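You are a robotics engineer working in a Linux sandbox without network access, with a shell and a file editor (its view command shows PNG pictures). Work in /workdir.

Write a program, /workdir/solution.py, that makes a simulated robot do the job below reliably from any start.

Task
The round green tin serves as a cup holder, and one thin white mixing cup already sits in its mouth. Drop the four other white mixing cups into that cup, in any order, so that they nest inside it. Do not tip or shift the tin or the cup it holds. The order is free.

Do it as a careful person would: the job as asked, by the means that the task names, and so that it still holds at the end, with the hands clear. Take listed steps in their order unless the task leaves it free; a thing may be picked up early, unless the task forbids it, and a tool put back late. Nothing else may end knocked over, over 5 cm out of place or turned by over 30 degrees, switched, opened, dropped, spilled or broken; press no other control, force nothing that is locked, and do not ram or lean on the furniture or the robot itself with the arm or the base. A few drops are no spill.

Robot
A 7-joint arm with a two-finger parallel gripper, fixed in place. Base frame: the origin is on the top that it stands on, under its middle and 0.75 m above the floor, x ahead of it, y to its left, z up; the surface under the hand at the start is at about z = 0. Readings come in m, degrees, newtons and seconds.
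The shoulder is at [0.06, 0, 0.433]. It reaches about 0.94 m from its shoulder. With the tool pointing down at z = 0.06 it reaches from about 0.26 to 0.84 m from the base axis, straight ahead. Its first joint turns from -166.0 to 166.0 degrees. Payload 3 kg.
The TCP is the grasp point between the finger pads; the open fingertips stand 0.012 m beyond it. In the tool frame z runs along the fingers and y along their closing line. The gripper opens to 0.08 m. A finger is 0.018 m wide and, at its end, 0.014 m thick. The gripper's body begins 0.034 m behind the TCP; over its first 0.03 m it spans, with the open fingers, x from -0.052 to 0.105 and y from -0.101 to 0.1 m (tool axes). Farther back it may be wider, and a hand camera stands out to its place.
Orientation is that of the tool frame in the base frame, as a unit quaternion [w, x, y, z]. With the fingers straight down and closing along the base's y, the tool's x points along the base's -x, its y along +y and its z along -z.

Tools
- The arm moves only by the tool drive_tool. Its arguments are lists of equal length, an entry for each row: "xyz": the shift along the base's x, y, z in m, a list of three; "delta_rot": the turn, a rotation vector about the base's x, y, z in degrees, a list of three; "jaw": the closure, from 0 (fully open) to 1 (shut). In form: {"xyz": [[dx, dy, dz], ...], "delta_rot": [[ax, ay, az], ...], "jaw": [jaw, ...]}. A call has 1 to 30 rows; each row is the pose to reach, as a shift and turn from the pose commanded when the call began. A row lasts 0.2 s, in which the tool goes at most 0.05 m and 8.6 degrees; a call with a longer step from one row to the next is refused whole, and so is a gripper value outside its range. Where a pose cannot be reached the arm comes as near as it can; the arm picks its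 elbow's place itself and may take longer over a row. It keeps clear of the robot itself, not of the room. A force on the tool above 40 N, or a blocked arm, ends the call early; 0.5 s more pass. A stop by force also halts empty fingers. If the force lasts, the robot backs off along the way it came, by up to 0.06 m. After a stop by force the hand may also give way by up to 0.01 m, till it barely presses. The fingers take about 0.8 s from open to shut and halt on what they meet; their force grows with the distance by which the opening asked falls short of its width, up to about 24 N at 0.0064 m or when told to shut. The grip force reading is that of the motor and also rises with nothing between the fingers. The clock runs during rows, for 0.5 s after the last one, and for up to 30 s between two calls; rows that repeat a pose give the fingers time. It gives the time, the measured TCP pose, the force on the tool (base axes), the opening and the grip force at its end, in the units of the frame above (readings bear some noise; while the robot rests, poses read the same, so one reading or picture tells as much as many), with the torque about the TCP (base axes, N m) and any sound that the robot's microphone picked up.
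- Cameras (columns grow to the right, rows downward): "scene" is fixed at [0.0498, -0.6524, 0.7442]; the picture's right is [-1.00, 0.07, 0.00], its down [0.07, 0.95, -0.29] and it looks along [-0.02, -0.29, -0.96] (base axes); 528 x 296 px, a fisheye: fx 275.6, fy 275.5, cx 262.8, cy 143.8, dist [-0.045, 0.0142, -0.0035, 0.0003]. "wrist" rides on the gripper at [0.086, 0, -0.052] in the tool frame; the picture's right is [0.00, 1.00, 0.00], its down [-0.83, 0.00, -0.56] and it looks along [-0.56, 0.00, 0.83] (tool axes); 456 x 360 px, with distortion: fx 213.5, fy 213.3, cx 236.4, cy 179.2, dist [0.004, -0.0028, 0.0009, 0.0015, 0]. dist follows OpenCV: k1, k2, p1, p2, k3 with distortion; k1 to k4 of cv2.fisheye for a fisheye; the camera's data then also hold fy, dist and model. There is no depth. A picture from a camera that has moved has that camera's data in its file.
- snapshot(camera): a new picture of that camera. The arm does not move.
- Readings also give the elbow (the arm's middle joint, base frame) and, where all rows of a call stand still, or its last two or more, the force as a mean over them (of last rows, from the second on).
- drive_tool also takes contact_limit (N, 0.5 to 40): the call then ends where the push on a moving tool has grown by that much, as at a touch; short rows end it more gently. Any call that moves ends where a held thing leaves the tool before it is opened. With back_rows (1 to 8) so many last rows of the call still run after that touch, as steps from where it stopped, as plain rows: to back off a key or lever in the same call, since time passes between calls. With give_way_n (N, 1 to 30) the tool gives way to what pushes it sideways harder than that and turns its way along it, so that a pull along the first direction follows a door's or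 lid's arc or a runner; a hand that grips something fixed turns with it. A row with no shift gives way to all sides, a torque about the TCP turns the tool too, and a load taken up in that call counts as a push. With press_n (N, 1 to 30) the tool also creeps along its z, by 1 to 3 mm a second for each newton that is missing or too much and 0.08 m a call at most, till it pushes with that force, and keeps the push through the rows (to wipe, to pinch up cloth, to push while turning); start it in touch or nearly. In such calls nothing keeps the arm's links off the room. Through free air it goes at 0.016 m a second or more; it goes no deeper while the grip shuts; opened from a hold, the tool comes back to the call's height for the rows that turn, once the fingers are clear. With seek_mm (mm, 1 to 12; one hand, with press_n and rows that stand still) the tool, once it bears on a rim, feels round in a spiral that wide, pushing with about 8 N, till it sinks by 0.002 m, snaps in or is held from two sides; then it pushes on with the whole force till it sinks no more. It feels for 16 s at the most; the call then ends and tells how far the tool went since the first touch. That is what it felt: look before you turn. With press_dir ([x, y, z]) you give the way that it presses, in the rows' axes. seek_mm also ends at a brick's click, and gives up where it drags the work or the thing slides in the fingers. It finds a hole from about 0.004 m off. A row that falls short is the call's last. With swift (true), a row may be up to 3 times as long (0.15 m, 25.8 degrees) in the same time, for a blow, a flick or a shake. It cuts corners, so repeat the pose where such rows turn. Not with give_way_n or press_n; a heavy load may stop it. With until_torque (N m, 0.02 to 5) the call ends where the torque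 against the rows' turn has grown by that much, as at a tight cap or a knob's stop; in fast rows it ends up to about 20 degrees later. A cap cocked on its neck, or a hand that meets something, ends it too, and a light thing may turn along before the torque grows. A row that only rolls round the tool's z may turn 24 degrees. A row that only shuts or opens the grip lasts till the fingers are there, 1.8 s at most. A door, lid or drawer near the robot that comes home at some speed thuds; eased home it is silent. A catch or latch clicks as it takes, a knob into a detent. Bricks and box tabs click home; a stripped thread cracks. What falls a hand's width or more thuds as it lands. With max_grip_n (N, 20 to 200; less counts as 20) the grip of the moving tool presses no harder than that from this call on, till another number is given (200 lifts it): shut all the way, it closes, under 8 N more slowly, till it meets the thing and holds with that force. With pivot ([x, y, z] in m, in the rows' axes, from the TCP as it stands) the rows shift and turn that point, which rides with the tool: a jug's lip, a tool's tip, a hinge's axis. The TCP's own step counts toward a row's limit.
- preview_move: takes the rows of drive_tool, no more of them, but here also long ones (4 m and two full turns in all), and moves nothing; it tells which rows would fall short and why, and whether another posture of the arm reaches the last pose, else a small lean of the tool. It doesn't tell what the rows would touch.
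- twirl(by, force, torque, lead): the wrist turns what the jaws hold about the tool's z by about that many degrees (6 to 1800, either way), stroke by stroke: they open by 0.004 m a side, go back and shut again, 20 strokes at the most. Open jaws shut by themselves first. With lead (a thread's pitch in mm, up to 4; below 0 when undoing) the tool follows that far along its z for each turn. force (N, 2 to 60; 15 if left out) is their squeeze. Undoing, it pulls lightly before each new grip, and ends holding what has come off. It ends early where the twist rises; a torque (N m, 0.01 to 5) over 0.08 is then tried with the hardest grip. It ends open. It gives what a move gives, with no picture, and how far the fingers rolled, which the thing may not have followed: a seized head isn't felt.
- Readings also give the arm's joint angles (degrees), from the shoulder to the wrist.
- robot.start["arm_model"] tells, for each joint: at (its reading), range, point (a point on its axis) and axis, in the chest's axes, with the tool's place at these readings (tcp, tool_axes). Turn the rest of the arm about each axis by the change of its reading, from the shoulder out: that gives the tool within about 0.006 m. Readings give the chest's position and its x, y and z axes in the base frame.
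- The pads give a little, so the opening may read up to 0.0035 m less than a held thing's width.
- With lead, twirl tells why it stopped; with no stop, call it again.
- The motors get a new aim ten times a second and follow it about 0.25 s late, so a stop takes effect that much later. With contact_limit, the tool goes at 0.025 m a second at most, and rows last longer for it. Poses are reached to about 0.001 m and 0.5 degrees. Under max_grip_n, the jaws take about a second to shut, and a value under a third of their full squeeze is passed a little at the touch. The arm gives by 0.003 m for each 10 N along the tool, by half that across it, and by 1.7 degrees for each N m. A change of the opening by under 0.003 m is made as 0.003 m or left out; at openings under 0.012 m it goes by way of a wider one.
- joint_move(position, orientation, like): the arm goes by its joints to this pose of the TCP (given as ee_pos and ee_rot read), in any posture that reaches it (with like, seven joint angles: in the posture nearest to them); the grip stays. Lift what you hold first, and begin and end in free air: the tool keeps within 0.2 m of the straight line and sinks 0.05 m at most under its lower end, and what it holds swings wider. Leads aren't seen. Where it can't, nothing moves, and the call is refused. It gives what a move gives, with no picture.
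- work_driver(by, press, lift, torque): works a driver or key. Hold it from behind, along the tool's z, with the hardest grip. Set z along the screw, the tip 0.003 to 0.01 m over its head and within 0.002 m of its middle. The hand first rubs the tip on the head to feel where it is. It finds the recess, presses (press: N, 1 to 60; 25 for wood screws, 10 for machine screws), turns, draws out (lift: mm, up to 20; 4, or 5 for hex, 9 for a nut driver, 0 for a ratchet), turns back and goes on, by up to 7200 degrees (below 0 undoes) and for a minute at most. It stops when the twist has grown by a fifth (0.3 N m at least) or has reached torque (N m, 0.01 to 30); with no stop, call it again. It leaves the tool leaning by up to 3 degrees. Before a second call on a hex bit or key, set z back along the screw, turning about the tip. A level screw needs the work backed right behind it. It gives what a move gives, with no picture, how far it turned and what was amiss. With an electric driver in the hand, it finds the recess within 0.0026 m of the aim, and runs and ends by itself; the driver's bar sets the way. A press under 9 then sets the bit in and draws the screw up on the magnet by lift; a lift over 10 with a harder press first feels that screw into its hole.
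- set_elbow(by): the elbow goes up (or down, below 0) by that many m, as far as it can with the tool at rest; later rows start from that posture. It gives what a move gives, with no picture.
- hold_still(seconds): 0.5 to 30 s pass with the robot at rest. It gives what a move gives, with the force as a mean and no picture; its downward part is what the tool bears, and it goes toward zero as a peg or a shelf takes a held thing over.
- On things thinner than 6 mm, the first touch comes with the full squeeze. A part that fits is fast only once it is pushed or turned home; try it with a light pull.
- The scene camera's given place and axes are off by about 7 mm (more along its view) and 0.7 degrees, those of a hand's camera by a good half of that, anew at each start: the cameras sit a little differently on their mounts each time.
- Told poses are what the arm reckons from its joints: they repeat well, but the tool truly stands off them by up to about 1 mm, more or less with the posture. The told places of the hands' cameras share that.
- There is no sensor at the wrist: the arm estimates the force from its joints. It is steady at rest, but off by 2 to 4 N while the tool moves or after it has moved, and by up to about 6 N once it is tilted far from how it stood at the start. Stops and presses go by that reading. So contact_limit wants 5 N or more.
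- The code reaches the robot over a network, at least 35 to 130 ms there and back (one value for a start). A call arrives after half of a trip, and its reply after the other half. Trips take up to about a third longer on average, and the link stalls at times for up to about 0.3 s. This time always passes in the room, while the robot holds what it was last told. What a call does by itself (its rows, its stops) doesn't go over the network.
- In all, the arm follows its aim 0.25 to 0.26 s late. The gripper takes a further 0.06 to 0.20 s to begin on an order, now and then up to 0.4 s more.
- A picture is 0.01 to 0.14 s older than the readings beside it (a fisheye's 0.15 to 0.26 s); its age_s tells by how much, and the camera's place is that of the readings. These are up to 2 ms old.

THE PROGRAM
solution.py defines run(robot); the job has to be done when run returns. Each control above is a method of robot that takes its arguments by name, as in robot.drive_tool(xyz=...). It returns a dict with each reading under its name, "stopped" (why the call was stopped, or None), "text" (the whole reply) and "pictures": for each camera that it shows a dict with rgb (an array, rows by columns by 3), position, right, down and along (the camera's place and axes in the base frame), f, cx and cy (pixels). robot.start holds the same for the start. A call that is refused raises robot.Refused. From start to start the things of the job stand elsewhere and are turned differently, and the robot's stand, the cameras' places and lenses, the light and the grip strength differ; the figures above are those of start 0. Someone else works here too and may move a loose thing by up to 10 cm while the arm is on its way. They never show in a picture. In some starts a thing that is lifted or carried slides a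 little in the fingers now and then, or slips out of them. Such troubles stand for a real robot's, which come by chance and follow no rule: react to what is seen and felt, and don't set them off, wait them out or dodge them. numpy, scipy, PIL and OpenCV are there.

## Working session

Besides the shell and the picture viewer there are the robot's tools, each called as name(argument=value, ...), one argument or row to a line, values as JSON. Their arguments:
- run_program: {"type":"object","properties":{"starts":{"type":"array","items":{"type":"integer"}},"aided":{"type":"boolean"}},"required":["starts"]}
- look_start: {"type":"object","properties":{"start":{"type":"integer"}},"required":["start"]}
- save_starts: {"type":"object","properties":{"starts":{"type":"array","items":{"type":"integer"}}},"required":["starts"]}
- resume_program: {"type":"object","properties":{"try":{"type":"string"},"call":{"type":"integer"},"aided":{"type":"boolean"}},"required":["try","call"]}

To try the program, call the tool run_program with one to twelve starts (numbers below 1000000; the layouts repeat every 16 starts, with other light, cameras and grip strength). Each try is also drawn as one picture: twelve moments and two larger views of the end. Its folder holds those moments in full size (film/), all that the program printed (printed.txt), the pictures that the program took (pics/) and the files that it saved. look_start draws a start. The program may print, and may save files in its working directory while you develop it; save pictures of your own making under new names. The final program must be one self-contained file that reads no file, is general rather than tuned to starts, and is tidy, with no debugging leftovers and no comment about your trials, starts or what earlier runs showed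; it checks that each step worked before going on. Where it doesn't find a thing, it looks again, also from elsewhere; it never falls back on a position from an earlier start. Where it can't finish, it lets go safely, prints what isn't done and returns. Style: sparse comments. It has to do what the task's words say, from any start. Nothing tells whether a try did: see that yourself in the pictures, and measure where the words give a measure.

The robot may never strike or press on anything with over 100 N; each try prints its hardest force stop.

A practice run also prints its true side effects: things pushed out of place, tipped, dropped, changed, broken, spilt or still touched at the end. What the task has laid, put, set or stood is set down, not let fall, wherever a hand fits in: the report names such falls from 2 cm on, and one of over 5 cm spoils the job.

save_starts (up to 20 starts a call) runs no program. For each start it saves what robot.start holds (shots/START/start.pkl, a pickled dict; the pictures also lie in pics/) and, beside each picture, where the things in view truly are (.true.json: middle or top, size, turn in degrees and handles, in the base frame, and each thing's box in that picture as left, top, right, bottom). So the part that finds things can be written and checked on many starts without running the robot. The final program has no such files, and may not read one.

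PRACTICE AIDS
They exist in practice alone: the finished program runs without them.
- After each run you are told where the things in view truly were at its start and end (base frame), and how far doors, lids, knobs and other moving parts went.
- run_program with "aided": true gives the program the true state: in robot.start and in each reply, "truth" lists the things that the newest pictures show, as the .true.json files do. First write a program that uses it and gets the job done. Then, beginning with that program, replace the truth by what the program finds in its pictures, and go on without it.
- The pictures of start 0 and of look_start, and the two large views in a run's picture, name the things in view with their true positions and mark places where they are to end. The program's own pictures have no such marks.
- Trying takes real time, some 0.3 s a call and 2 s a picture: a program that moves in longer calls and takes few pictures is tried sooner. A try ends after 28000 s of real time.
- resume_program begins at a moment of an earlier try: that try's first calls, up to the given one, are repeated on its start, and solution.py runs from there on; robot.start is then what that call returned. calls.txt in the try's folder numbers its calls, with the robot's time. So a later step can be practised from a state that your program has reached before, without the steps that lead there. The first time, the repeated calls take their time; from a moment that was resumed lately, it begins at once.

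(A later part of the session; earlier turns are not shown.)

View /workdir/v/m.png

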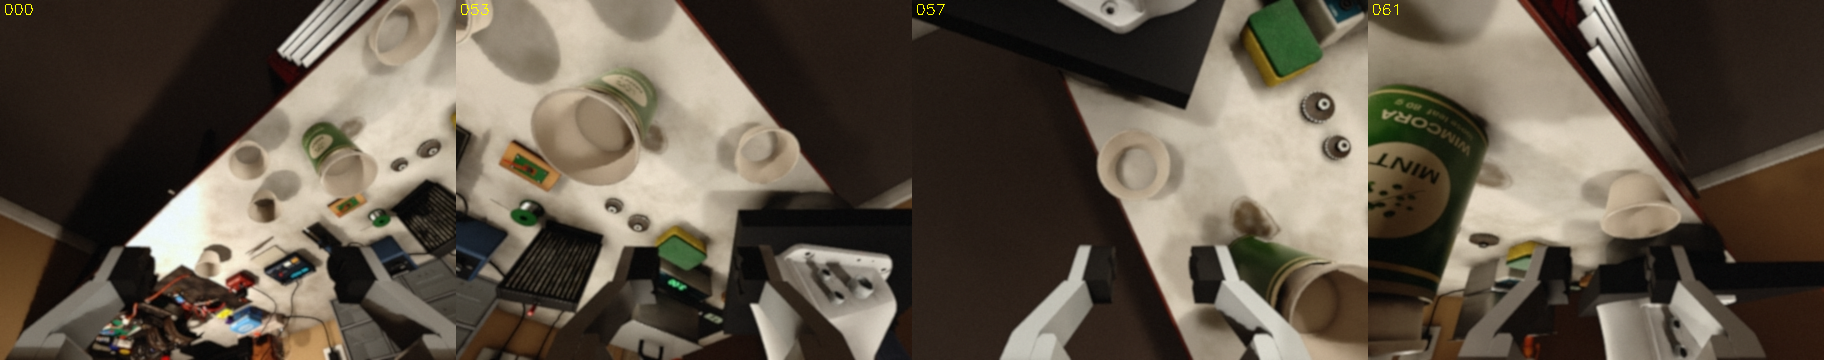

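```bash
cd /workdir && cat build.sh && wc -l src/* && cat src/a_arm.py src/b_eye.py
```

```text
#!/bin/bash
cd /workdir
if [ "$1" = final ]; then cat src/a_arm.py src/b_eye.py src/c_plan.py src/d_job.py | grep -v 'LOG(' > solution.py
else cat src/a_arm.py src/b_eye.py src/c_plan.py src/d_job.py src/z_log.py > solution.py; fi
python -m py_compile solution.py && wc -l solution.py
  166 src/a_arm.py
  374 src/b_eye.py
  124 src/c_plan.py
  317 src/d_job.py
   55 src/e2.py
   10 src/e3.py
   40 src/e4.py
   41 src/e5.py
   20 src/e6.py
   15 src/e7.py
   15 src/z_log.py
 1177 total
"""Nest four mixing cups in the cup that sits in the green tin.

The wrist camera finds the cups by their edges. Each cup is pinched by its wall,
measured in the hand, lowered into the stack and let go just above its seat.
"""
import itertools
from collections import namedtuple

import cv2
import numpy as np
from scipy.optimize import least_squares
from scipy.spatial.transform import Rotation

# Sizes in m, angles in degrees. A cup's place is the middle of its rim.
RIM_R, FOOT_R, CUP_H, WALL_LEAN = 0.041, 0.029, 0.046, 14.5
TIN_R, TIN_H, HOLDER_Z, NEST_STEP = 0.039, 0.119, 0.140, 0.0055
LOOSE_CUPS = 4
Cup = namedtuple("Cup", "rim axis")

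SHOULDER = np.array([0.06, 0.0, 0.433])
PLATE = np.array([[-0.21, -0.131, 0.066], [0.147, 0.222, 0.101]])
BASE_R = 0.088
OPENING = 0.08
UP = np.array([0.0, 0.0, 1.0])
DOWN = np.diag([-1.0, 1.0, -1.0])


def unit(v):
    return v / np.maximum(np.linalg.norm(v, axis=-1, keepdims=True), 1e-12)


def turn(vector):
    return Rotation.from_rotvec(np.array(vector, float), degrees=True).as_matrix()


def turn_of(matrix):
    return Rotation.from_matrix(matrix).as_rotvec(degrees=True)


def heading(degrees):
    a = np.radians(degrees)
    return np.stack([np.cos(a), np.sin(a), 0 * a], -1)


def angle(a, b):
    return np.degrees(np.arccos(np.clip(np.dot(unit(a), unit(b)), -1, 1)))


def swing(a, b):
    """The shortest turn that takes direction a to direction b."""
    return turn(unit(np.cross(a, b)) * angle(a, b))


def gap(a, b):
    return float(np.hypot(a[0] - b[0], a[1] - b[1]))


def gap_to_line(p, a, b):
    along = (b - a)[:2]
    return gap(p, a + np.clip((p - a)[:2] @ along / (along @ along + 1e-9), 0, 1) * (b - a))


def bearing(p):
    return float(np.degrees(np.arctan2(p[1] - SHOULDER[1], p[0] - SHOULDER[0])))


def box_points(x, y, z, spacing=0.012):
    axes = [np.linspace(a, b, int(np.ceil((b - a) / spacing)) + 1) for a, b in (x, y, z)]
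    points = np.stack(np.meshgrid(*axes), -1).reshape(-1, 3)
    low, high = np.array([x, y, z]).T
    return points[(np.isclose(points, low) | np.isclose(points, high)).any(1)]


def to_polar(p, R):
    """Bearing, radius, height, roll of the wrist and lean of a tool pose."""
    lean = swing(-UP, R[:, 2])
    flat = lean.T @ R @ DOWN
    b = bearing(p)
    roll = (np.degrees(np.arctan2(flat[1, 0], flat[0, 0])) - b + 135) % 360 - 135
    return np.array([b, gap(p, SHOULDER), p[2], roll, *(turn(-b * UP) @ turn_of(lean))[:2]])


def from_polar(q):
    b, radius, z, roll, lean_x, lean_y = q
    p = np.array([*(SHOULDER + radius * heading(b))[:2], z])
    return p, turn(b * UP) @ turn([lean_x, lean_y, 0]) @ turn(roll * UP) @ DOWN


class Trouble(Exception):
    """A step did not work."""


class Arm:
    def __init__(self, robot):
        self.robot = robot
        self.reading = robot.start
        self.p, self.R = self.measured()
        self.jaw = 0.0

    def measured(self):
        w, x, y, z = self.reading["ee_rot"]
        return np.array(self.reading["ee_pos"], float), Rotation.from_quat([x, y, z, w]).as_matrix()

    def rows(self, poses):
        return dict(xyz=[(p - self.p).tolist() for p, _ in poses],
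                    delta_rot=[turn_of(R @ self.R.T).tolist() for _, R in poses],
                    jaw=[self.jaw] * len(poses))

    def follow(self, poses, **options):
        """Drive through the poses; tells whether the last one was reached."""
        for i in range(0, len(poses), 21):
            part = poses[i:i + 21]
            self.reading = self.robot.drive_tool(**self.rows(part), **options)
            self.p, self.R = part[-1]
            p, R = self.measured()
            LOG('drive', p.round(4), to_polar(p, R)[3:].round(), 'err', (1000 * (p - self.p)).round(1), np.linalg.norm(turn_of(R @ self.R.T)).round(1), 'F', self.reading['contact_force'], 'w', self.reading['width'], self.reading['stopped'] or '', np.round(self.reading['joint angles']).astype(int), self.reading['time_s'])
            if (self.reading["stopped"] or np.linalg.norm(p - self.p) > 0.004
                    or np.linalg.norm(turn_of(R @ self.R.T)) > 2.5):
                self.p, self.R = p, R
                return False
        return True

    @staticmethod
    def pace(pose_at, step):
        """Poses along pose_at(0..1), eased at both ends and within the limits of a row."""
        for n in itertools.count(2):
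            s = np.linspace(0, 1, n + 1)
            poses = [pose_at(t) for t in 0.4 * s + 0.6 * (0.5 - 0.5 * np.cos(np.pi * s))]
            if all(np.linalg.norm(b[0] - a[0]) <= step and np.linalg.norm(turn_of(b[1] @ a[1].T)) <= 8
                   for a, b in zip(poses, poses[1:])):
                return poses[1:] + poses[-1:]

    def line(self, p, R=None, step=0.04, **options):
        p0, R0 = self.p, self.R
        spin = np.zeros(3) if R is None else turn_of(R @ R0.T)
        return self.follow(self.pace(lambda t: (p0 + t * (p - p0), turn(t * spin) @ R0), step), **options)

    def arc(self, p, R, step=0.045):
        """Go round the shoulder's axis, turning the wrist the way that its range allows."""
        a, b = to_polar(self.p, self.R), to_polar(p, R)
        return self.follow(self.pace(lambda t: from_polar(a + t * (b - a)), step))

    def carry(self, p, R, load):
        """Turn as in an arc, while the point `load` (in tool axes) goes straight."""
        a, b = to_polar(self.p, self.R), to_polar(p, R)
        start, end = self.p + self.R @ load, p + R @ load

        def pose_at(t):
            turned = from_polar(a + t * (b - a))[1]
            return start + t * (end - start) - turned @ load, turned

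        return self.follow(self.pace(pose_at, 0.03))

    def grip(self, opening):
        self.jaw = float(np.clip(1 - opening / OPENING, 0, 1))
        self.follow([(self.p, self.R)])
        return self.reading["width"]

    def can_reach(self, poses):
        halfway = from_polar((to_polar(self.p, self.R) + to_polar(*poses[0])) / 2)
        try:
            reply = self.robot.preview_move(**self.rows([halfway, *poses]))
        except self.robot.Refused:
            return False
        LOG('preview', reply['text'])
        return "would fall short" not in reply or str(reply["would fall short"]).startswith("no")


# Circles on a cup as (radius, height over the rim).
EDGES = {"mouth": (0.0391, 0.0), "lip": (0.0411, -0.0005), "hem": (0.0402, -0.0045),
         "floor": (0.0286, -0.0452), "foot": (FOOT_R, -0.0455)}
# Whether the picture mostly gets brighter (1) or darker (-1) across an edge, going outward.
BRIGHTER = {"mouth": 1, "lip": -1, "floor": 1}
WORTH = {"mouth": 1.0, "lip": 0.7, "hem": 0.2, "floor": 1.5, "foot": 1.0, "side": 1.0}
# Scores that a fit needs: at a place where a cup is expected, anywhere, and to leave no doubt.
EXPECTED, FAINT, SURE = 0.4, 0.5, 0.6
KN, K0, ALPHA, KG = 3.5, 0.1, 0.5, 0.7
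MOUNT_SPREAD = np.array([0.004, 0.004, 0.006, 0.5, 0.5, 0.5])
ROUND = heading(np.arange(0, 360, 5.0))


def cup_axes(axis):
    x, y, z = axis
    k = 1 / max(1 + z, 1e-9)
    return np.array([[1 - k * x * x, -k * x * y, x], [-k * x * y, 1 - k * y * y, y], [-x, -y, z]])


def cup_hull(rim, axis):
    ring = ROUND[::3] @ cup_axes(axis).T
    return np.vstack([rim + RIM_R * ring, rim - 0.005 * axis + RIM_R * ring, rim - CUP_H * axis + FOOT_R * ring])


class View:
    """A picture of the wrist camera. `mount` corrects the camera's told place and axes."""

    def __init__(self, picture, tool, opening, mount):
        self.rgb = picture["rgb"]
        self.lens = picture
        self.tool = tool
        u, _, vt = np.linalg.svd(np.column_stack([picture[k] for k in ("right", "down", "along")]))
        self.told = np.array(picture["position"], float), u @ vt
        self.set_mount(mount)
        smooth = cv2.GaussianBlur(self.rgb.astype(np.float32), (0, 0), 0.7)
        grad = np.stack([cv2.Sobel(smooth, cv2.CV_32F, *d, scale=1 / 8) for d in ((1, 0), (0, 1))])
        grey = smooth.mean(2)
        unclipped = (grey > 15) & (grey < 245)
        grain = np.percentile(np.sqrt((grad ** 2).sum(0).mean(2))[unclipped], 25) if unclipped.any() else 1.0
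        self.grad = (grad / (KN * (grain + K0)) * ((np.percentile(grey, 85) + 20) / (smooth + 20)) ** ALPHA).astype(np.float32)
        self.glare = (smooth.min(2) > 246).astype(np.float32)
        self.clear = np.zeros(grey.shape, np.uint8)
        self.clear[2:-20, 2:-2] = 1
        p, R = tool
        for side in (1, -1):
            for x, y, z in (((-0.012, 0.012), (-0.002, 0.017), (-0.012, 0.015)),
                            ((-0.013, 0.013), (0.002, 0.03), (-0.04, -0.004))):
                corners = np.array(list(itertools.product(x, side * (np.array(y) + opening / 2), z)))
                self.hide(p + corners @ R.T)

    def set_mount(self, mount):
        self.p = self.told[0] + self.told[1] @ mount[:3]
        self.R = self.told[1] @ turn(mount[3:])

    def project(self, points):
        d = (points - self.p) @ self.R
        depth = np.maximum(d[..., 2], 1e-3)
        x, y = np.clip(d[..., 0] / depth, -2, 2), np.clip(d[..., 1] / depth, -2, 2)
        k1, k2, p1, p2, k3 = self.lens["dist"]
        r = x * x + y * y
        radial = 1 + r * (k1 + r * (k2 + r * k3))
        u = x * radial + 2 * p1 * x * y + p2 * (r + 2 * x * x)
        v = y * radial + 2 * p2 * x * y + p1 * (r + 2 * y * y)
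        return np.stack([self.lens["f"] * u + self.lens["cx"], self.lens["fy"] * v + self.lens["cy"]], -1)

    def outline(self, points, margin=0):
        mask = np.zeros(self.clear.shape, np.uint8)
        points = points[(points - self.p) @ self.R[:, 2] > 0.005]
        if len(points) < 3:
            return mask
        hull = cv2.convexHull(np.round(self.project(points)).astype(np.int32))
        cv2.fillConvexPoly(mask, hull, 1)
        if margin:
            cv2.polylines(mask, [hull], True, 1, 2 * margin)
        return mask

    def hide(self, points, margin=1):
        self.clear[self.outline(points, margin) > 0] = 0

    @staticmethod
    def sample(image, pixels, mode=cv2.INTER_LINEAR):
        flat = pixels.astype(np.float32).reshape(len(pixels), -1, 2)
        return cv2.remap(image, flat, None, mode).reshape(pixels.shape[:-1] + image.shape[2:])

    def sees(self, pixels):
        return self.sample(self.clear, pixels, cv2.INTER_NEAREST) > 0

    def edge_profiles(self, pixels, normals, names, steps):
        """How much of an edge (0 to 1) lies across each normal, at these steps along it."""
        at = pixels[:, None] + steps[:, None] * normals[:, None]
        gx, gy = (self.sample(g, at) for g in self.grad)
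        nx, ny = normals[:, 0, None, None], normals[:, 1, None, None]
        slope = gx * nx + gy * ny
        across = (slope ** 2).mean(-1)
        along = ((gy * nx - gx * ny) ** 2).mean(-1)
        expected = np.array([BRIGHTER.get(name, 0) for name in names])[:, None] * slope.mean(-1) >= 0
        seen = self.sees(at) * np.where(expected, 1.0, 0.5)
        return across / (across + 6 * along + 1) * seen, np.sqrt(across) * seen

    def rim_map(self, z, centre, reach, cell=0.0015):
        """For a grid of places at height z, how well a level rim there agrees with the picture."""
        n = int((reach + RIM_R) / cell) + 4
        ticks = cell * np.arange(-n, n + 1)
        grid = np.stack([*np.meshgrid(centre[0] + ticks, centre[1] + ticks), np.full((2 * n + 1,) * 2, z)], -1)
        pixels = self.project(grid)
        seen = self.sees(pixels).astype(np.float32)
        gu, gv = (self.sample(g, pixels) for g in self.grad)
        power = (gu ** 2 + gv ** 2).mean(-1)
        (uy, ux), (vy, vx) = (np.gradient(pixels[..., i].astype(np.float32)) for i in (0, 1))
        gx, gy = gu * ux[..., None] + gv * vx[..., None], gu * uy[..., None] + gv * vy[..., None]
        weight = seen * power / (power + 1) / ((gx ** 2 + gy ** 2).mean(-1) + 1e-12)
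        k = int(RIM_R / cell) + 4
        x, y = np.meshgrid(*[cell * np.arange(-k, k + 1)] * 2)
        ring = np.exp(-0.5 * ((np.hypot(x, y) - RIM_R + 0.001) / 0.0014) ** 2)
        ring /= ring.sum()
        a = 2 * np.arctan2(y, x)

        def gather(field, kernel):
            return cv2.filter2D(field.astype(np.float32), -1, kernel, borderType=cv2.BORDER_CONSTANT)

        agree = (gather(weight * (gx ** 2 - gy ** 2).mean(-1), ring * np.cos(a))
                 + gather(weight * (2 * gx * gy).mean(-1), ring * np.sin(a)))
        near = np.hypot(*np.meshgrid(ticks, ticks)) <= reach
        return grid, near * agree / np.maximum(gather(seen, ring), 0.7)

    def rim_guesses(self, z, centre, reach, count):
        grid, score = self.rim_map(z, centre, reach)
        peaks = (score >= cv2.dilate(score, np.ones((9, 9), np.uint8))) & (score > 0.2)
        order = np.argsort(-score[peaks])[:count]
        return list(grid[peaks][order])


def cup_edges(view, rim, axis, stacked):
    """Points and tangents, in the cup's own axes, of the edges that the camera can see, by name."""
    eye = (view.p - rim) @ cup_axes(axis)
    tangents = ROUND[:, [1, 0, 2]] * [-1, 1, 0]
    slope = (RIM_R - 0.0015 - FOOT_R) / CUP_H
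    edges = {}
    for name, (radius, z) in EDGES.items():
        points = radius * ROUND + z * UP
        ray = eye - points
        at_rim = np.hypot(*(points + ray * (-z / ray[:, 2:]))[:, :2].T) if eye[2] > 0.005 else np.full(len(ray), 1.0)
        facing = (unit(ray) * (ROUND - slope * UP)).sum(1)
        shown = {"mouth": np.full(len(ray), eye[2] > 0.005),
                 "lip": np.full(len(ray), eye[2] > 0.005),
                 "hem": (facing > 0.05) & (not stacked),
                 "floor": at_rim < RIM_R - 0.005,
                 "foot": (facing > 0.05) & (at_rim > RIM_R + 0.003) & (not stacked)}[name]
        edges[name] = points[shown], tangents[shown]
    lean = slope * (eye[2] + (RIM_R - 0.0015) / slope) / max(np.hypot(*eye[:2]), 1e-6)
    if abs(lean) < 0.9 and not stacked:
        out = heading(np.degrees(np.arctan2(eye[1], eye[0]) + np.array([1, -1]) * np.arccos(lean)))
        depth = np.linspace(0.016, CUP_H - 0.003, 8)[:, None, None]
        points = (RIM_R - 0.0015 - slope * depth) * out - depth * UP
        edges["side"] = points.reshape(-1, 3), np.tile(unit(slope * out + UP), (8, 1))
    return edges


def trace(view, rim, axis, stacked):
    """The visible edge points of a cup: in its own axes, as pixels, their normals and their names."""
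    edges = cup_edges(view, rim, axis, stacked)
    points, tangents = (np.vstack([e[i] for e in edges.values()]) for i in (0, 1))
    names = np.concatenate([[name] * len(e[0]) for name, e in edges.items()])
    axes = cup_axes(axis)
    pixels = view.project(rim + points @ axes.T)
    along = unit(view.project(rim + (points + 1e-4 * tangents) @ axes.T) - pixels)
    seen = view.sees(pixels) if len(pixels) else np.zeros(0, bool)
    return points[seen], pixels[seen], (along[:, ::-1] * [-1, 1])[seen], names[seen]


def fit_edges(scene, spread, widths):
    """Move a model onto the edges of its pictures.

    scene(x) lists (view, rim, axis, stacked) for the unknowns x, which start at zero and are
    expected within `spread`. `widths` are the shrinking search widths in pixels.
    """
    spread = np.diag(spread)[:, np.flatnonzero(spread)]
    x = np.zeros(spread.shape[1])
    for width in widths:
        traces = [trace(*item) for item in scene(spread @ x)]
        steps = np.linspace(-2.5, 2.5, 21) * max(width, 1.0)
        if sum(len(t[0]) for t in traces) < 12:
            break

        def offsets(x):
            return np.concatenate([((view.project(rim + points @ cup_axes(axis).T) - pixels) * normals).sum(1)
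                                   for (view, rim, axis, _), (points, pixels, normals, _)
                                   in zip(scene(spread @ x), traces)])

        found = [item[0].edge_profiles(*t[1:], steps) for item, t in zip(scene(spread @ x), traces) if len(t[0])]
        edge, contrast = (np.vstack([f[i] for f in found]) for i in (0, 1))
        pull = edge * (contrast / (contrast.max(1, keepdims=True) + 1e-9)) ** (1.0 if width < 2 else 0.3)
        slopes = np.column_stack([offsets(x + 0.01 * e) / 0.01 for e in np.eye(len(x))])
        change = np.zeros(len(x))
        for _ in range(6):
            near = pull * np.exp(-0.5 * ((steps - (slopes @ change)[:, None]) / width) ** 2)
            aim = (near @ steps) / (near.sum(1) + 1e-9)
            weight = near.max(1) / width ** 2
            change = np.linalg.solve((slopes.T * weight) @ slopes + np.eye(len(x)), (slopes.T * weight) @ aim - x)
        x += change
    scene(spread @ x)
    return spread @ x


def support(view, rim, axis, stacked):
    """How well (0 to 1) the picture shows this cup's edges, and what share of its rim is in sight."""
    _, pixels, normals, names = trace(view, rim, axis, stacked)
    share = float((names == "mouth").sum()) / len(ROUND)
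    if share < 0.2:
        return 0.0, share
    edge = view.edge_profiles(pixels, normals, names, np.array([-0.7, 0.0, 0.7]))[0].max(1)
    weights = np.array([WORTH[name] for name in names]) * (1 - KG * view.sample(view.glare, pixels) * (1 - edge))
    return float(np.average(edge, weights=weights)), share


def tipped(axis, lean):
    return turn(cup_axes(axis) @ [*lean, 0]) @ axis


def fit_cup(views, rim, axis, stacked, spread, widths):
    """Fit one cup to the pictures; `spread` is for x, y, z and lean. Gives (score, rim, axis)."""
    x = fit_edges(lambda x: [(view, rim + x[:3], tipped(axis, x[3:]), stacked) for view in views],
                  [*spread, spread[3]], widths)
    rim, axis = rim + x[:3], tipped(axis, x[3:])
    scores, shares = np.array([support(view, rim, axis, stacked) for view in views]).T
    weights = shares ** 2 * (shares > 0.3) / [np.linalg.norm(rim - view.p) for view in views]
    if not weights.any():
        return 0.0, rim, axis
    return float(np.average(scores, weights=weights)) * min(1.0, 0.5 + shares.max()), rim, axis


def best(fits):
    return max(fits, key=lambda fit: fit[0], default=(0.0, None, None))


def tin_hull(rim):
    return np.vstack([rim * [1, 1, 0] + TIN_R * ROUND, rim * [1, 1, 0] + TIN_H * UP + TIN_R * ROUND, rim + RIM_R * ROUND])


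def shows_green(view, rim):
    """Whether green shows under this rim. The tin is glossy, so it need not from every side."""
    cup = view.outline(cup_hull(rim, UP), 3)
    body = view.rgb[(view.outline(tin_hull(rim)) & view.clear & (1 - cup)) > 0]
    if len(body) < 50 or not (cup & view.clear).any():
        return False
    r, g, b = ((body + 5.0) / (np.median(view.rgb[(cup & view.clear) > 0], 0) + 5)).T
    return ((g > 1.1 * r) & (g > 1.05 * b)).mean() > 0.1


def find_stack(view, around, reach):
    """The best (score, rim, axis) of a cup at the tin's height."""
    guesses = [guess for dz in (-0.014, 0, 0.014) for guess in view.rim_guesses(around[2] + dz, around, reach, 3)]
    fits = [fit_cup([view], guess, UP, True, (0.004, 0.004, 0.006, 0), (2, 1.4, 1, 1)) for guess in guesses]
    return best(fit for fit in fits if abs(fit[1][2] - around[2]) < 0.035 and looks_white(view, *fit[1:]))


def looks_white(view, rim, axis):
    inside = view.rgb[(view.outline(cup_hull(rim, axis)) & view.clear) > 0]
    if len(inside) < 20:
        return True
    colour = np.median(inside, 0)
    return colour.min() > 0.12 * np.percentile(view.rgb, 90) and colour.max() < 2.6 * colour.min()


def find_cups(views, around, reach, stack):
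    """Upright cups on the bench as (score, rim), the surest first."""
    guesses = []
    for view in views:
        for guess in view.rim_guesses(CUP_H, around, reach, 10 if reach > 0.2 else 5):
            if all(gap(guess, other) > 0.004 for other in guesses) and looks_white(view, guess, UP):
                guesses.append(guess)
    fits = [fit_cup(views, guess, UP, False, (0.004, 0.004, 0.002, 0), (2, 1.4, 1)) for guess in guesses]
    cups = []
    for score, rim, _ in sorted(fits, key=lambda fit: -fit[0]):
        if score > FAINT and all(gap(rim, other) > 1.75 * RIM_R for other in [stack] + [cup[1] for cup in cups]):
            cups.append((score, np.array([*rim[:2], CUP_H])))
    return cups


def find_held(view, seated):
    """The best (score, rim, axis) of a cup in the fingers, in tool axes.

    Its wall stays between the pads, but from where it was `seated` it may have slid and turned there.
    """
    p, R = view.tool
    pad = 0.006 * UP

    def fit(slide, pitch):
        def pose(x):
            about = turn(x[3:]) @ turn([0, pitch, 0])
            return p + R @ (pad + about @ (seated.rim - pad) + slide * UP + x[:3]), R @ about @ seated.axis

        rim, axis = pose(fit_edges(lambda x: [(view, *pose(x), False)],
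                                   (0.0004, 0.0003, 0.001, 0.8, 2, 0.8), (6, 4, 3, 2, 1.4, 1, 1)))
        return support(view, rim, axis, False)[0], R.T @ (rim - p), R.T @ axis

    fits = [fit(slide, pitch) for slide in (0, 0.003) for pitch in (-5, 0, 5)]
    if best(fits)[0] < SURE:
        fits += [fit(slide, pitch) for slide in (0, 0.004, 0.008) for pitch in range(-45, 46, 6)]
    return best(fits)


def calibrate(views, apparent, stack):
    """The camera's mount and the stack's place, from where the stack appears in several pictures."""
    seen = [(rim - view.p) @ view.R for view, rim in zip(views, apparent)]

    def misses(x):
        for view in views:
            view.set_mount(x[:6] * MOUNT_SPREAD)
        rim = stack + 0.01 * np.array([*x[6:], 0])
        errors = [((rim - view.p) @ view.R - at) / [0.0007, 0.0007, 0.002] for view, at in zip(views, seen)]
        return np.concatenate([*errors, x[:6]])

    solution = least_squares(misses, np.zeros(8))
    if np.abs(solution.fun).max() > 5:
        return None
    return refine(views, solution.x[:6] * MOUNT_SPREAD, stack + 0.01 * np.array([*solution.x[6:], 0]), [])


def refine(views, mount, stack, cups):
    """Fit the camera's mount, the stack and the cups to all pictures at once."""
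    def scene(x):
        for view in views:
            view.set_mount(mount + x[:6])
        places = [rim + [*shift, 0] for rim, shift in zip([stack] + cups, x[6:].reshape(-1, 2))]
        return [(view, rim, UP, i == 0) for view in views for i, rim in enumerate(places)]

    x = fit_edges(scene, [*(0.3 * MOUNT_SPREAD)] + [0.002] * 2 * (1 + len(cups)), (2, 1.4, 1, 1, 1))
    return mount + x[:6], stack + [*x[6:8], 0]


class Clutter:
    """How high other things may stand, carved from pictures in which bare bench or floor shows."""
    CELL, REACH = 0.01, 1.15

    def __init__(self, views, stack):
        ticks = np.arange(-self.REACH, self.REACH, self.CELL)
        ground = np.stack([*np.meshgrid(ticks, ticks, indexing="ij"), np.zeros((len(ticks),) * 2)], -1)
        masks = [self.bare(view, stack) for view in views]
        standing = np.ones(ground.shape[:2], bool)
        self.height = np.zeros(ground.shape[:2], np.float32)
        for z in np.arange(0.0, 0.17, 0.015):
            seen = np.zeros_like(standing)
            for view, bare in zip(views, masks):
                pixels = view.project(ground + z * UP)
                visible = view.sees(pixels)
                standing &= ~(visible & (view.sample(bare, pixels, cv2.INTER_NEAREST) > 0))
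                seen |= visible
            standing &= seen | (z > 0)
            self.height[standing] = z + 0.01
        self.height = cv2.dilate(self.height, np.ones((3, 3), np.uint8))

    @staticmethod
    def bare(view, stack):
        def disc(size):
            return cv2.getStructuringElement(cv2.MORPH_ELLIPSE, (size, size))

        colour = cv2.GaussianBlur(view.rgb, (0, 0), 1.5).astype(float) + 5
        grey = colour.mean(2)
        bright = grey >= np.percentile(grey, 80)
        tint = colour / np.median(colour[bright], 0)
        bench = (tint.mean(2) > 0.4) & (tint.max(2) < 1.3 * tint.min(2))
        smooth = np.hypot(*np.gradient(grey)) < 1.5
        floor = cv2.morphologyEx((smooth & ~bench).astype(np.uint8), cv2.MORPH_OPEN, disc(35))
        other = ~bench & (cv2.dilate(floor, disc(7)) == 0) & (view.outline(tin_hull(stack), 3) == 0)
        other = cv2.morphologyEx(other.astype(np.uint8), cv2.MORPH_OPEN, disc(7))
        return 1 - cv2.morphologyEx(other, cv2.MORPH_CLOSE, disc(15))

    def clearance(self, points):
        i, j = np.clip(np.round((points[:, :2] + self.REACH) / self.CELL).astype(int), 0, len(self.height) - 1).T
        over = self.height[i, j] > 0
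        return float((points[:, 2] - self.height[i, j])[over].min(initial=1.0))
```

```bash
cd /workdir && cat src/c_plan.py src/d_job.py src/z_log.py src/e6.py
```

```text
HAND = np.vstack([box_points((-0.045, 0.034), (-0.101, 0.101), (-0.11, -0.034)),
                  box_points((-0.052, 0.105), (-0.025, 0.025), (-0.09, -0.034)),
                  box_points((-0.06, 0.06), (-0.06, 0.06), (-0.24, -0.11), 0.02),
                  box_points((-0.009, 0.009), (-0.034, 0.034), (-0.034, 0.012))])
FINGERTIPS = np.array([[0.009, 0, 0.012], [-0.009, 0, 0.012]])
PINCH_DEPTH = 0.0095
PINCH_OPENING = 0.034
TRAVEL_Z = 0.245


def plate_offset(points):
    return points - np.clip(points, *PLATE)


def clearance(points, posts):
    """Least distance of points from the robot's base and plate and from posts (x, y, top) of a cup's width."""
    from_base = np.hypot(*(points[points[:, 2] > PLATE[1, 2]] - SHOULDER)[:, :2].T) - BASE_R
    least = from_base.min(initial=np.linalg.norm(plate_offset(points), axis=1).min())
    for post in posts:
        side = np.hypot(*(points[:, :2] - post[:2]).T) - RIM_R
        above = points[:, 2] - post[2]
        outside = np.hypot(np.maximum(side, 0), np.maximum(above, 0))
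        least = min(least, np.where(outside > 0, outside, np.maximum(side, above)).min())
    return float(least)


def posture(p, R):
    """How far the arm must stretch, and how much its wrist bends, with the elbow up."""
    hub = p - 0.2104 * R[:, 2]
    out = forearm = heading(bearing(hub))
    for _ in range(4):
        wrist = hub - 0.088 * unit(forearm - R[:, 2] * (forearm @ R[:, 2]))
        stretch = np.linalg.norm(wrist - SHOULDER)
        along = unit(wrist - SHOULDER)
        dip = np.arccos(np.clip((stretch ** 2 + 0.3928 ** 2 - 0.3266 ** 2) / (2 * stretch * 0.3928), -1, 1))
        forearm = along * np.cos(dip) - unit(UP - along * along[2]) * np.sin(dip)
    return stretch, angle(forearm, R[:, 2]) * (1 if (hub - wrist) @ out > 0 else -1)


def excess(amount, scale):
    return (max(0, amount) / scale) ** 2


class Pinch:
    """A way to take a cup by its wall: from which side, and how the hand is turned.

    `pitch` turns the hand in the wall's plane; `lean` tips it outward, and the cup follows as the fingers shut.
    """

    def __init__(self, cup, side, flip, pitch, lean):
        out = cup_axes(cup.axis) @ heading(side)
        tangent = np.cross(cup.axis, out)
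        wall = turn(WALL_LEAN * tangent)
        z, y = wall @ -cup.axis, flip * wall @ out
        seated = turn(pitch * y) @ np.column_stack([np.cross(y, z), y, z])
        self.R = turn(lean * tangent) @ seated
        offset = (RIM_R - 0.002) * out + (PINCH_DEPTH - (FINGERTIPS @ seated.T @ z).max()) * z
        self.held = Cup(seated.T @ -offset, seated.T @ cup.axis)
        self.cup, self.p = cup, cup.rim + offset
        self.cost = abs(pitch) / 20 + lean / 10 + excess(abs(pitch) - 20, 20) + excess(lean - 14, 7)
        self.top = None
        self.free = self.way_out(cup.rim)
        self.args = (side, flip, pitch, lean)  # LOG(

    @property
    def near(self):
        return self.p - 0.03 * self.R[:, 2]

    def follow(self, rim):
        self.p = self.p + rim - self.cup.rim
        self.cup = Cup(rim, self.cup.axis)

    def way_out(self, rim):
        """The first shift with the cup: just off the bench, and out from under the plate."""
        if rim[2] > PLATE[1, 2]:
            return 0.04 * UP
        away = unit(plate_offset(self.p) * [1, 1, 0])
        for shift in np.arange(0, 0.1, 0.005):
            if np.hypot(*plate_offset(rim + shift * away)[:2]) > RIM_R + 0.012:
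                break
        return shift * away + (0.002 if shift > 0.015 else 0.012) * UP

    def judge(self, posts, clutter):
        roll = to_polar(self.p, self.R)[3]
        stretch, bend = posture(self.p, self.R)
        if not -80 < roll < 185 or stretch > 0.722:
            return False
        hand = self.p + HAND @ self.R.T
        room = min(clearance(hand, posts), hand[:, 2].min())
        self.room = room  # LOG(
        self.cost += (abs(roll - 20) / 150 + excess(0.035 - room, 0.012) + excess(0.012 - room, 0.004)
                      + excess(stretch - 0.69, 0.012) + excess(25 - bend, 12)
                      + min(2, max(0, 0.02 - clutter.clearance(hand)) / 0.02))
        return room > 0.003

    def choose_way_up(self, posts, goal):
        """The point at travel height through which the hand comes and goes, near the cup's way to its goal."""
        load = np.vstack([HAND, cup_hull(*self.held)]) @ self.R.T
        start = self.p + self.free
        least = np.inf
        for shift in [0 * UP] + [r * heading(a) for r in (0.03, 0.06, 0.1, 0.14) for a in range(0, 360, 30)]:
            top = np.array([*(start + shift)[:2], max(TRAVEL_Z, start[2] + 0.03)])
            stretch, bend = posture(top, self.R)
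            room = min(clearance(start + t * (top - start) + load, posts) for t in (0.1, 0.25, 0.4, 0.55, 0.7))
            astray = gap_to_line(top + self.R @ self.held.rim, self.cup.rim, goal)
            cost = (np.linalg.norm(shift) / 0.1 + excess(0.02 - room, 0.008) + excess(0.26 - stretch, 0.015)
                    + excess(25 - bend, 12) + excess(stretch - 0.62, 0.03) + excess(astray - 0.015, 0.025))
            if cost < least:
                least, self.top = cost, top
        self.cost += 0.5 * least


def rank_pinches(cup, goal, posts, clutter):
    leans = (0, 7, 14, 21) if cup.axis[2] > 0.99 else (0,)
    ways = itertools.product(range(0, 360, 15), (1, -1), (0, -20, 20, -35, 35, -50, 50), leans)
    pinches = [pinch for pinch in (Pinch(cup, *way) for way in ways) if pinch.judge(posts, clutter)]
    pinches.sort(key=lambda pinch: pinch.cost)
    for i in range(0, min(len(pinches), 72), 12):
        batch = pinches[i:i + 12]
        for pinch in batch:
            pinch.choose_way_up(posts, goal)
        yield from sorted(batch, key=lambda pinch: pinch.cost)


# Poses as (radius, height, roll, lean_x, lean_y), at any bearing.
SEARCH_POSE = (0.34, 0.36, 0, 0, 8)
NEAR_POSE, MIDDLE_POSE, FAR_POSE = (0.33, 0.31, 0, 0, 25), (0.48, 0.32, 0, 0, 12), (0.66, 0.26, 0, 0, 0)
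UNDER_PLATE_POSE = (0.30, 0.25, 150, 0, 0)
# Rounds of looks for loose cups as (bearing from the tin, poses).
SURVEY = ((0, (NEAR_POSE, MIDDLE_POSE, FAR_POSE)), (0, (UNDER_PLATE_POSE,)),
          (28, (NEAR_POSE, MIDDLE_POSE)), (-28, (MIDDLE_POSE, NEAR_POSE)))
# Looks at the stack as (distance, roll, lean).
STACK_LOOKS = ((0.24, -55, 10), (0.17, 10, 0), (0.22, 110, 0))
CAMERA, CAMERA_AXIS = np.array([0.086, 0, -0.052]), np.array([-0.56, 0, 0.83])
RELEASE_OPENING = 0.022
ENTRY_HEIGHT = 0.033


def aim(target, distance, roll, lean):
    R = from_polar([bearing(target), 0, 0, roll, 0, 0])[1] @ turn([0, lean, 0])
    return target - R @ (CAMERA + distance * CAMERA_AXIS), R


class Job:
    def __init__(self, robot):
        self.robot, self.arm = robot, Arm(robot)
        self.mount = np.zeros(6)
        self.stack = None
        self.stack_views = []
        self.cups = []
        self.misses = []
        self.clutter = None
        self.held = None
        self.pinch = None
        self.nested = 0

    def look(self):
        reply = self.robot.snapshot(camera="wrist")
        KEEP(self, reply)  # LOG(
        return View(reply["pictures"]["wrist"], self.arm.measured(), self.arm.reading["width"], self.mount)

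    def look_at_bench(self):
        view = self.look()
        view.hide(tin_hull(self.stack), 2)
        view.hide(box_points(*PLATE.T))
        return view

    def travel(self, p, R):
        if not self.arm.arc(p, R) and self.arm.reading["stopped"] and not self.arm.arc(p, R, step=0.02):
            raise Trouble("the arm's way is blocked")

    def rise(self):
        self.arm.line(np.array([*self.arm.p[:2], max(self.arm.p[2], TRAVEL_Z)]))

    def look_from(self, p, R):
        self.travel(p, R)
        view = self.look()
        if self.held:
            self.hide_held(view)
        return view

    def hide_held(self, view):
        p, R = view.tool
        view.hide(cup_hull(p + R @ self.held.rim, R @ self.held.axis), 3)

    def stack_candidates(self, middle, offsets, height):
        """Look round the robot, first to the side where the bench is, for a cup's rim at this height."""
        side = 1
        for offset in offsets:
            b = float(np.clip(middle + side * offset, -160, 160))
            view = self.look_from(*from_polar([b, *SEARCH_POSE]))
            if not offset:
                left, right = np.array_split(view.rgb, 2, axis=1)
                side = 1 if right.mean() > left.mean() else -1
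            score, rim, _ = find_stack(view, SHOULDER * [1, 1, 0] + 0.42 * heading(b) + height * UP, 0.24)
            LOG('search', b, score, rim)
            if score > FAINT:
                yield view.p + (rim - view.p) * (height - view.p[2]) / (rim[2] - view.p[2])

    def find_tin(self):
        """Find the tin with its cup, and use it to find how the camera sits on the hand."""
        for guess in self.stack_candidates(bearing(self.arm.p), (0, 35, -35, 0, 18, -18, 52, -52), HOLDER_Z):
            views, rims = [], []
            for pose in STACK_LOOKS:
                views.append(self.look_from(*aim(guess, *pose)))
                score, rim, _ = find_stack(views[-1], guess, 0.05)
                LOG('calib', score, rim)
                if score < FAINT:
                    break
                rims.append(rim)
            if len(rims) == len(STACK_LOOKS) and any(map(shows_green, views, rims)):
                found = calibrate(views, rims, guess)
                if found:
                    self.mount, self.stack = found
                    self.stack_views = views
                    LOG('tin', self.mount, self.stack)
                    return
        raise Trouble("the tin with its cup was not found")

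    def measure_top(self, guess):
        """The (score, rim, axis) of the stack's top cup near this place, from two sides."""
        views = [self.look_from(*aim(guess, *pose)) for pose in STACK_LOOKS[1:]]
        starts = [guess + dz * UP for dz in np.arange(-0.006, 0.013, 0.003)]
        fit = best(fit_cup(views, rim, UP, True, (0.0015, 0.0015, 0.003, 2), (2, 1.4, 1, 1)) for rim in starts)
        if fit[0] < SURE:
            starts = [find_stack(view, guess, 0.05)[1] for view in views]
            fit = best([fit] + [fit_cup(views, rim, UP, True, (0.004, 0.004, 0.006, 8), (4, 3, 2, 1.4, 1, 1))
                                for rim in starts if rim is not None])
        LOG('measure', fit)
        return fit

    def find_top(self):
        """The stack's top cup; where it is not at its place, it is looked for."""
        elsewhere = self.stack_candidates(bearing(self.stack), (0, 18, -18, 35, -35), self.stack[2])
        for guess in itertools.chain([self.stack], elsewhere):
            score, *top = self.measure_top(guess)
            if score > FAINT:
                return Cup(*top)
        raise Trouble("the top of the stack is not to be seen")

    def misses_at(self, rim):
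        return sum(gap(rim, miss) < 0.015 for miss in self.misses)

    def survey(self):
        """Find the loose cups; look farther round while some are missing."""
        views, found = [], []
        middle, wanted = bearing(self.stack), LOOSE_CUPS - self.nested
        for offset, poses in SURVEY:
            for pose in poses:
                self.travel(*from_polar([middle + offset, *pose]))
                views.append(self.look_at_bench())
            found = find_cups(views, SHOULDER * [1, 1, 0] + 0.5 * heading(middle), 0.5, self.stack)
            LOG('survey', found)
            found = [rim for score, rim in found if self.misses_at(rim) < (6 if score > SURE else 2)]
            if len(found) >= wanted:
                break
        self.cups = found[:wanted]
        if self.stack_views and self.cups:
            self.mount, self.stack = refine(self.stack_views + views, self.mount, self.stack, self.cups)
            self.stack_views = []
            LOG('refined', self.mount, self.stack)
        self.clutter = Clutter(views, self.stack)

    def plan_pinch(self):
        """The best pinch that the arm can reach; one that has failed twice is passed over."""
        for rim in sorted(self.cups, key=lambda cup: (self.misses_at(cup) // 2, gap(cup, self.stack))):
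            posts = [self.stack] + [cup for cup in self.cups if cup is not rim]
            pinches = rank_pinches(Cup(rim, UP), self.stack, posts, self.clutter)
            reachable = (pinch for pinch in pinches if self.arm.can_reach([(pinch.top, pinch.R), (pinch.p, pinch.R)]))
            tried = list(itertools.islice(reachable, 1 + 3 * (self.misses_at(rim) // 2)))
            if tried:
                LOG('pinch', rim, tried[-1].args, tried[-1].cost, tried[-1].room, tried[-1].top)
                return tried[-1]
        raise Trouble("no cup is in reach" if self.cups else "no loose cup was found")

    def confirm(self, rim):
        """The cup's exact place, or None if it or a neighbour is not where it was."""
        view = self.look_at_bench()
        score, seen, _ = fit_cup([view], rim, UP, False, (0.004, 0.004, 0.001, 0), (4, 3, 2, 1.4, 1, 1))
        strangers = [cup for sure, cup in find_cups([view], rim, 0.15, self.stack)
                     if sure > SURE and all(gap(cup, known) > 0.02 for known in self.cups + self.misses)]
        LOG('confirm', score, seen, strangers)
        if score > EXPECTED and gap(seen, rim) < 0.012 and not strangers:
            return np.array([*seen[:2], CUP_H])
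        return None

    def check_hold(self, view):
        score, *held = find_held(view, self.pinch.held)
        LOG('held', score, held)
        if score <= 0.45 or np.linalg.norm(held[0] - self.held[0]) > 0.008: print('SLID', round(score, 2), held and held[0] is not None and (held[0] - self.held[0]).round(3), sys._getframe(1).f_code.co_name)  # LOG(
        self.held = Cup(*held) if score > EXPECTED else None
        return self.held is not None

    def approach(self, pinch):
        """Bring the open fingers round the cup's wall, looking twice on the way; tells whether they are there."""
        arm = self.arm
        self.travel(pinch.top, pinch.R)
        for share in (0.4, 0):
            there = arm.line(pinch.near + share * (pinch.top - pinch.near), pinch.R)
            rim = self.confirm(pinch.cup.rim) if there else None
            if rim is None:
                return False
            pinch.follow(rim)
        if arm.line(pinch.near) and arm.line(pinch.p, contact_limit=8):
            return True
        arm.line(pinch.near)
        return False

    def pick(self):
        """Take a cup by its wall and lift it to travel height; tells whether it is in the hand."""
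        arm = self.arm
        arm.jaw = 1 - PINCH_OPENING / OPENING
        pinch = self.pinch = self.plan_pinch()
        planned = pinch.cup.rim
        if self.approach(pinch):
            arm.grip(0)
            self.held = pinch.held
            arm.line(pinch.p + pinch.free, step=0.015)
            if not self.check_hold(self.look()):
                self.set_down()
        arm.line(pinch.top, pinch.R, step=0.03)
        self.cups = [cup for cup in self.cups if cup is not planned]
        if not self.held:
            self.misses.append(planned)
        return self.held is not None

    def set_down(self):
        arm, pinch = self.arm, self.pinch
        arm.line(pinch.p + 0.002 * UP, pinch.R, step=0.015, contact_limit=8)
        arm.grip(PINCH_OPENING)
        self.held = None
        arm.line(arm.p + pinch.near - pinch.p)

    def release_pose(self, stack):
        """Where the held cup hangs upright in the stack, with the fingertips just clear of its rim."""
        rim, axis = self.held
        R = from_polar([bearing(stack), 0, 0, 0, 0, 0])[1]
        R = swing(R @ axis, UP) @ R
        height = max(0.018, ((rim - FINGERTIPS) @ R[2]).max() + 0.0065)
        return stack + height * UP - R @ rim, R

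    def sight(self):
        """Measure the held cup and the stack in one picture. Gives the release pose, or None if either is gone."""
        view = self.look()
        if not self.check_hold(view):
            return None
        self.hide_held(view)
        score, rim, _ = fit_cup([view], self.stack, UP, True, (0.002, 0.002, 0.0005, 0), (2, 1.4, 1, 1))
        LOG('sight', score, rim - self.stack)
        if score < EXPECTED or gap(rim, self.stack) > 0.005:
            return None
        return self.release_pose((rim + self.stack) / 2)

    def lower(self):
        """Line the held cup up with the stack and lower it in; tells whether it got there."""
        arm = self.arm
        pose = self.sight()
        for _ in range(4):
            if pose is None:
                break
            p, R = pose
            arm.line(p + ENTRY_HEIGHT * UP, R)
            pose = self.sight()
            if pose and gap(pose[0], p) < 0.0025 and angle(R @ self.held.axis, UP) < 4:
                return arm.line(pose[0] + ENTRY_HEIGHT * UP, pose[1]) and arm.line(pose[0], contact_limit=6)
        return False

    def place(self):
        """Bring the held cup into the stack and let go, unless it is lost on the way."""
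        arm = self.arm
        for _ in range(4):
            p, R = self.release_pose(self.stack)
            arm.carry(np.array([*p[:2], TRAVEL_Z + 0.01]), R, self.held.rim)
            arrived = gap(arm.p, p) < 0.005
            if arrived and self.lower():
                arm.grip(RELEASE_OPENING)
                self.held = None
                arm.line(arm.p - 0.035 * arm.R[:, 2])
            self.rise()
            if not (self.held and self.check_hold(self.look())):
                return
            if arrived:
                self.stack[:2] = self.find_top().rim[:2]
        raise Trouble("the cup could not be lined up with the stack")

    def check_stack(self):
        """Count one more cup, if the stack has grown by a step and is level."""
        self.arm.jaw = 0.0
        rim, axis = self.find_top()
        rise = rim[2] - self.stack[2]
        LOG('rise', rise, angle(axis, UP), rim - self.stack)
        if rise > 0.013 or angle(axis, UP) > 8:
            raise Trouble("the top cup sits crooked")
        if gap(rim, self.stack) > 0.003:
            self.stack[:2] = rim[:2]
        if rise < 0.0025:
            return False
        self.stack[2] = rim[2]
        self.nested += 1
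        return True

    def work(self):
        self.find_tin()
        for _ in range(20):
            if not self.cups:
                self.survey()
            picked = self.pick()
            if picked:
                self.place()
            if not (picked and self.check_stack()):
                print('RETRY', self.arm.reading['time_s'])  # LOG(
                self.arm.grip(OPENING)
                self.cups = []
            if self.nested == LOOSE_CUPS:
                return
        raise Trouble("too many tries failed")

    def stand_clear(self):
        """Put back a cup that is still in the hand, and take the hand away."""
        arm, pinch = self.arm, self.pinch
        self.rise()
        if self.held:
            arm.carry(pinch.top, pinch.R, self.held.rim)
            arm.line(pinch.p + pinch.free, pinch.R, contact_limit=8)
            self.set_down()
            arm.line(pinch.top)
        arm.arc(*from_polar([bearing(arm.p), *SEARCH_POSE]))


def run(robot):
    job = Job(robot)
    try:
        job.work()
        print("Done: all four cups are nested in the tin's cup.")
    except (Trouble, robot.Refused) as trouble:
        print(f"Not done: {LOOSE_CUPS - job.nested} of the {LOOSE_CUPS} cups are not nested; {trouble}.")
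    finally:  # LOG(
        SAVE()  # LOG(
    job.stand_clear()

import pickle, sys, builtins
_F=open('log.txt','w'); _L=[]
np.set_printoptions(precision=4,suppress=True,linewidth=200)
def LOG(*a): builtins.print(*[round(float(x),4) if isinstance(x,float) else x for x in a],file=_F,flush=True)
def KEEP(job,reply):
    f=sys._getframe(2); tag=f.f_code.co_name
    if tag in('look_from','look_at_bench'):
        f=f.f_back
        while f.f_code.co_name.startswith('<'): f=f.f_back
        tag=f.f_code.co_name
    L=dict(pictures={'wrist':reply['pictures']['wrist']},truth=reply.get('truth',[]),tag=tag,pose=job.arm.measured(),width=job.arm.reading['width'],mount=job.mount.copy(),held=job.held and tuple(job.held),stack=None if job.stack is None else job.stack.copy(),time=job.arm.reading['time_s'])
    LOG('PIC',len(_L),tag,[(t['centre'],t.get('tilt')) for t in L['truth'] if t['name']=='mixing cup'])
    _L.append(L)
def SAVE(): pickle.dump(_L,open('log.pkl','wb'))

_work=Job.work
def work(self):
    global rank_pinches
    self.find_tin(); self.survey(); arm=self.arm
    b=round(bearing(self.stack)/10)
    target=(0.114,-0.136) if b==-5 else (0.04,-0.142) if b<-7 else (0.175,0.0) if self.stack[1]>0 else (0.16,-0.1); arm.jaw=1-PINCH_OPENING/OPENING
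    near=min(self.cups,key=lambda c:gap(c,target)); posts=[self.stack]+[c for c in self.cups if c is not near]
    T=next(p for p in rank_pinches(Cup(np.array([*target,CUP_H]),UP),self.stack,posts,self.clutter) if arm.can_reach([(p.top,p.R),(p.p,p.R)]))
    print('target',target,T.args,round(T.cost,1),round(T.room,4))
    P=[p for p in (Pinch(Cup(near,UP),s,T.args[1],T.args[2],0) for s in range(0,360,15)) if p.judge(posts,self.clutter)]
    P=min(P,key=lambda p:p.cost); P.choose_way_up(posts,self.stack)
    self.plan_pinch=lambda:P
    ok=self.pick(); del self.plan_pinch
    print('picked',ok,P.args)
    if ok:
        self.pinch=T; arm.carry(T.top,T.R,self.held.rim); arm.line(T.p+T.free+0.006*UP); arm.line(T.p+0.006*UP,step=0.015); self.set_down(); arm.line(T.top)
    arm.grip(OPENING); self.cups=[]; self.find_tin=lambda:None
    LOG('NOW'); _work(self)
Job.work=work
```

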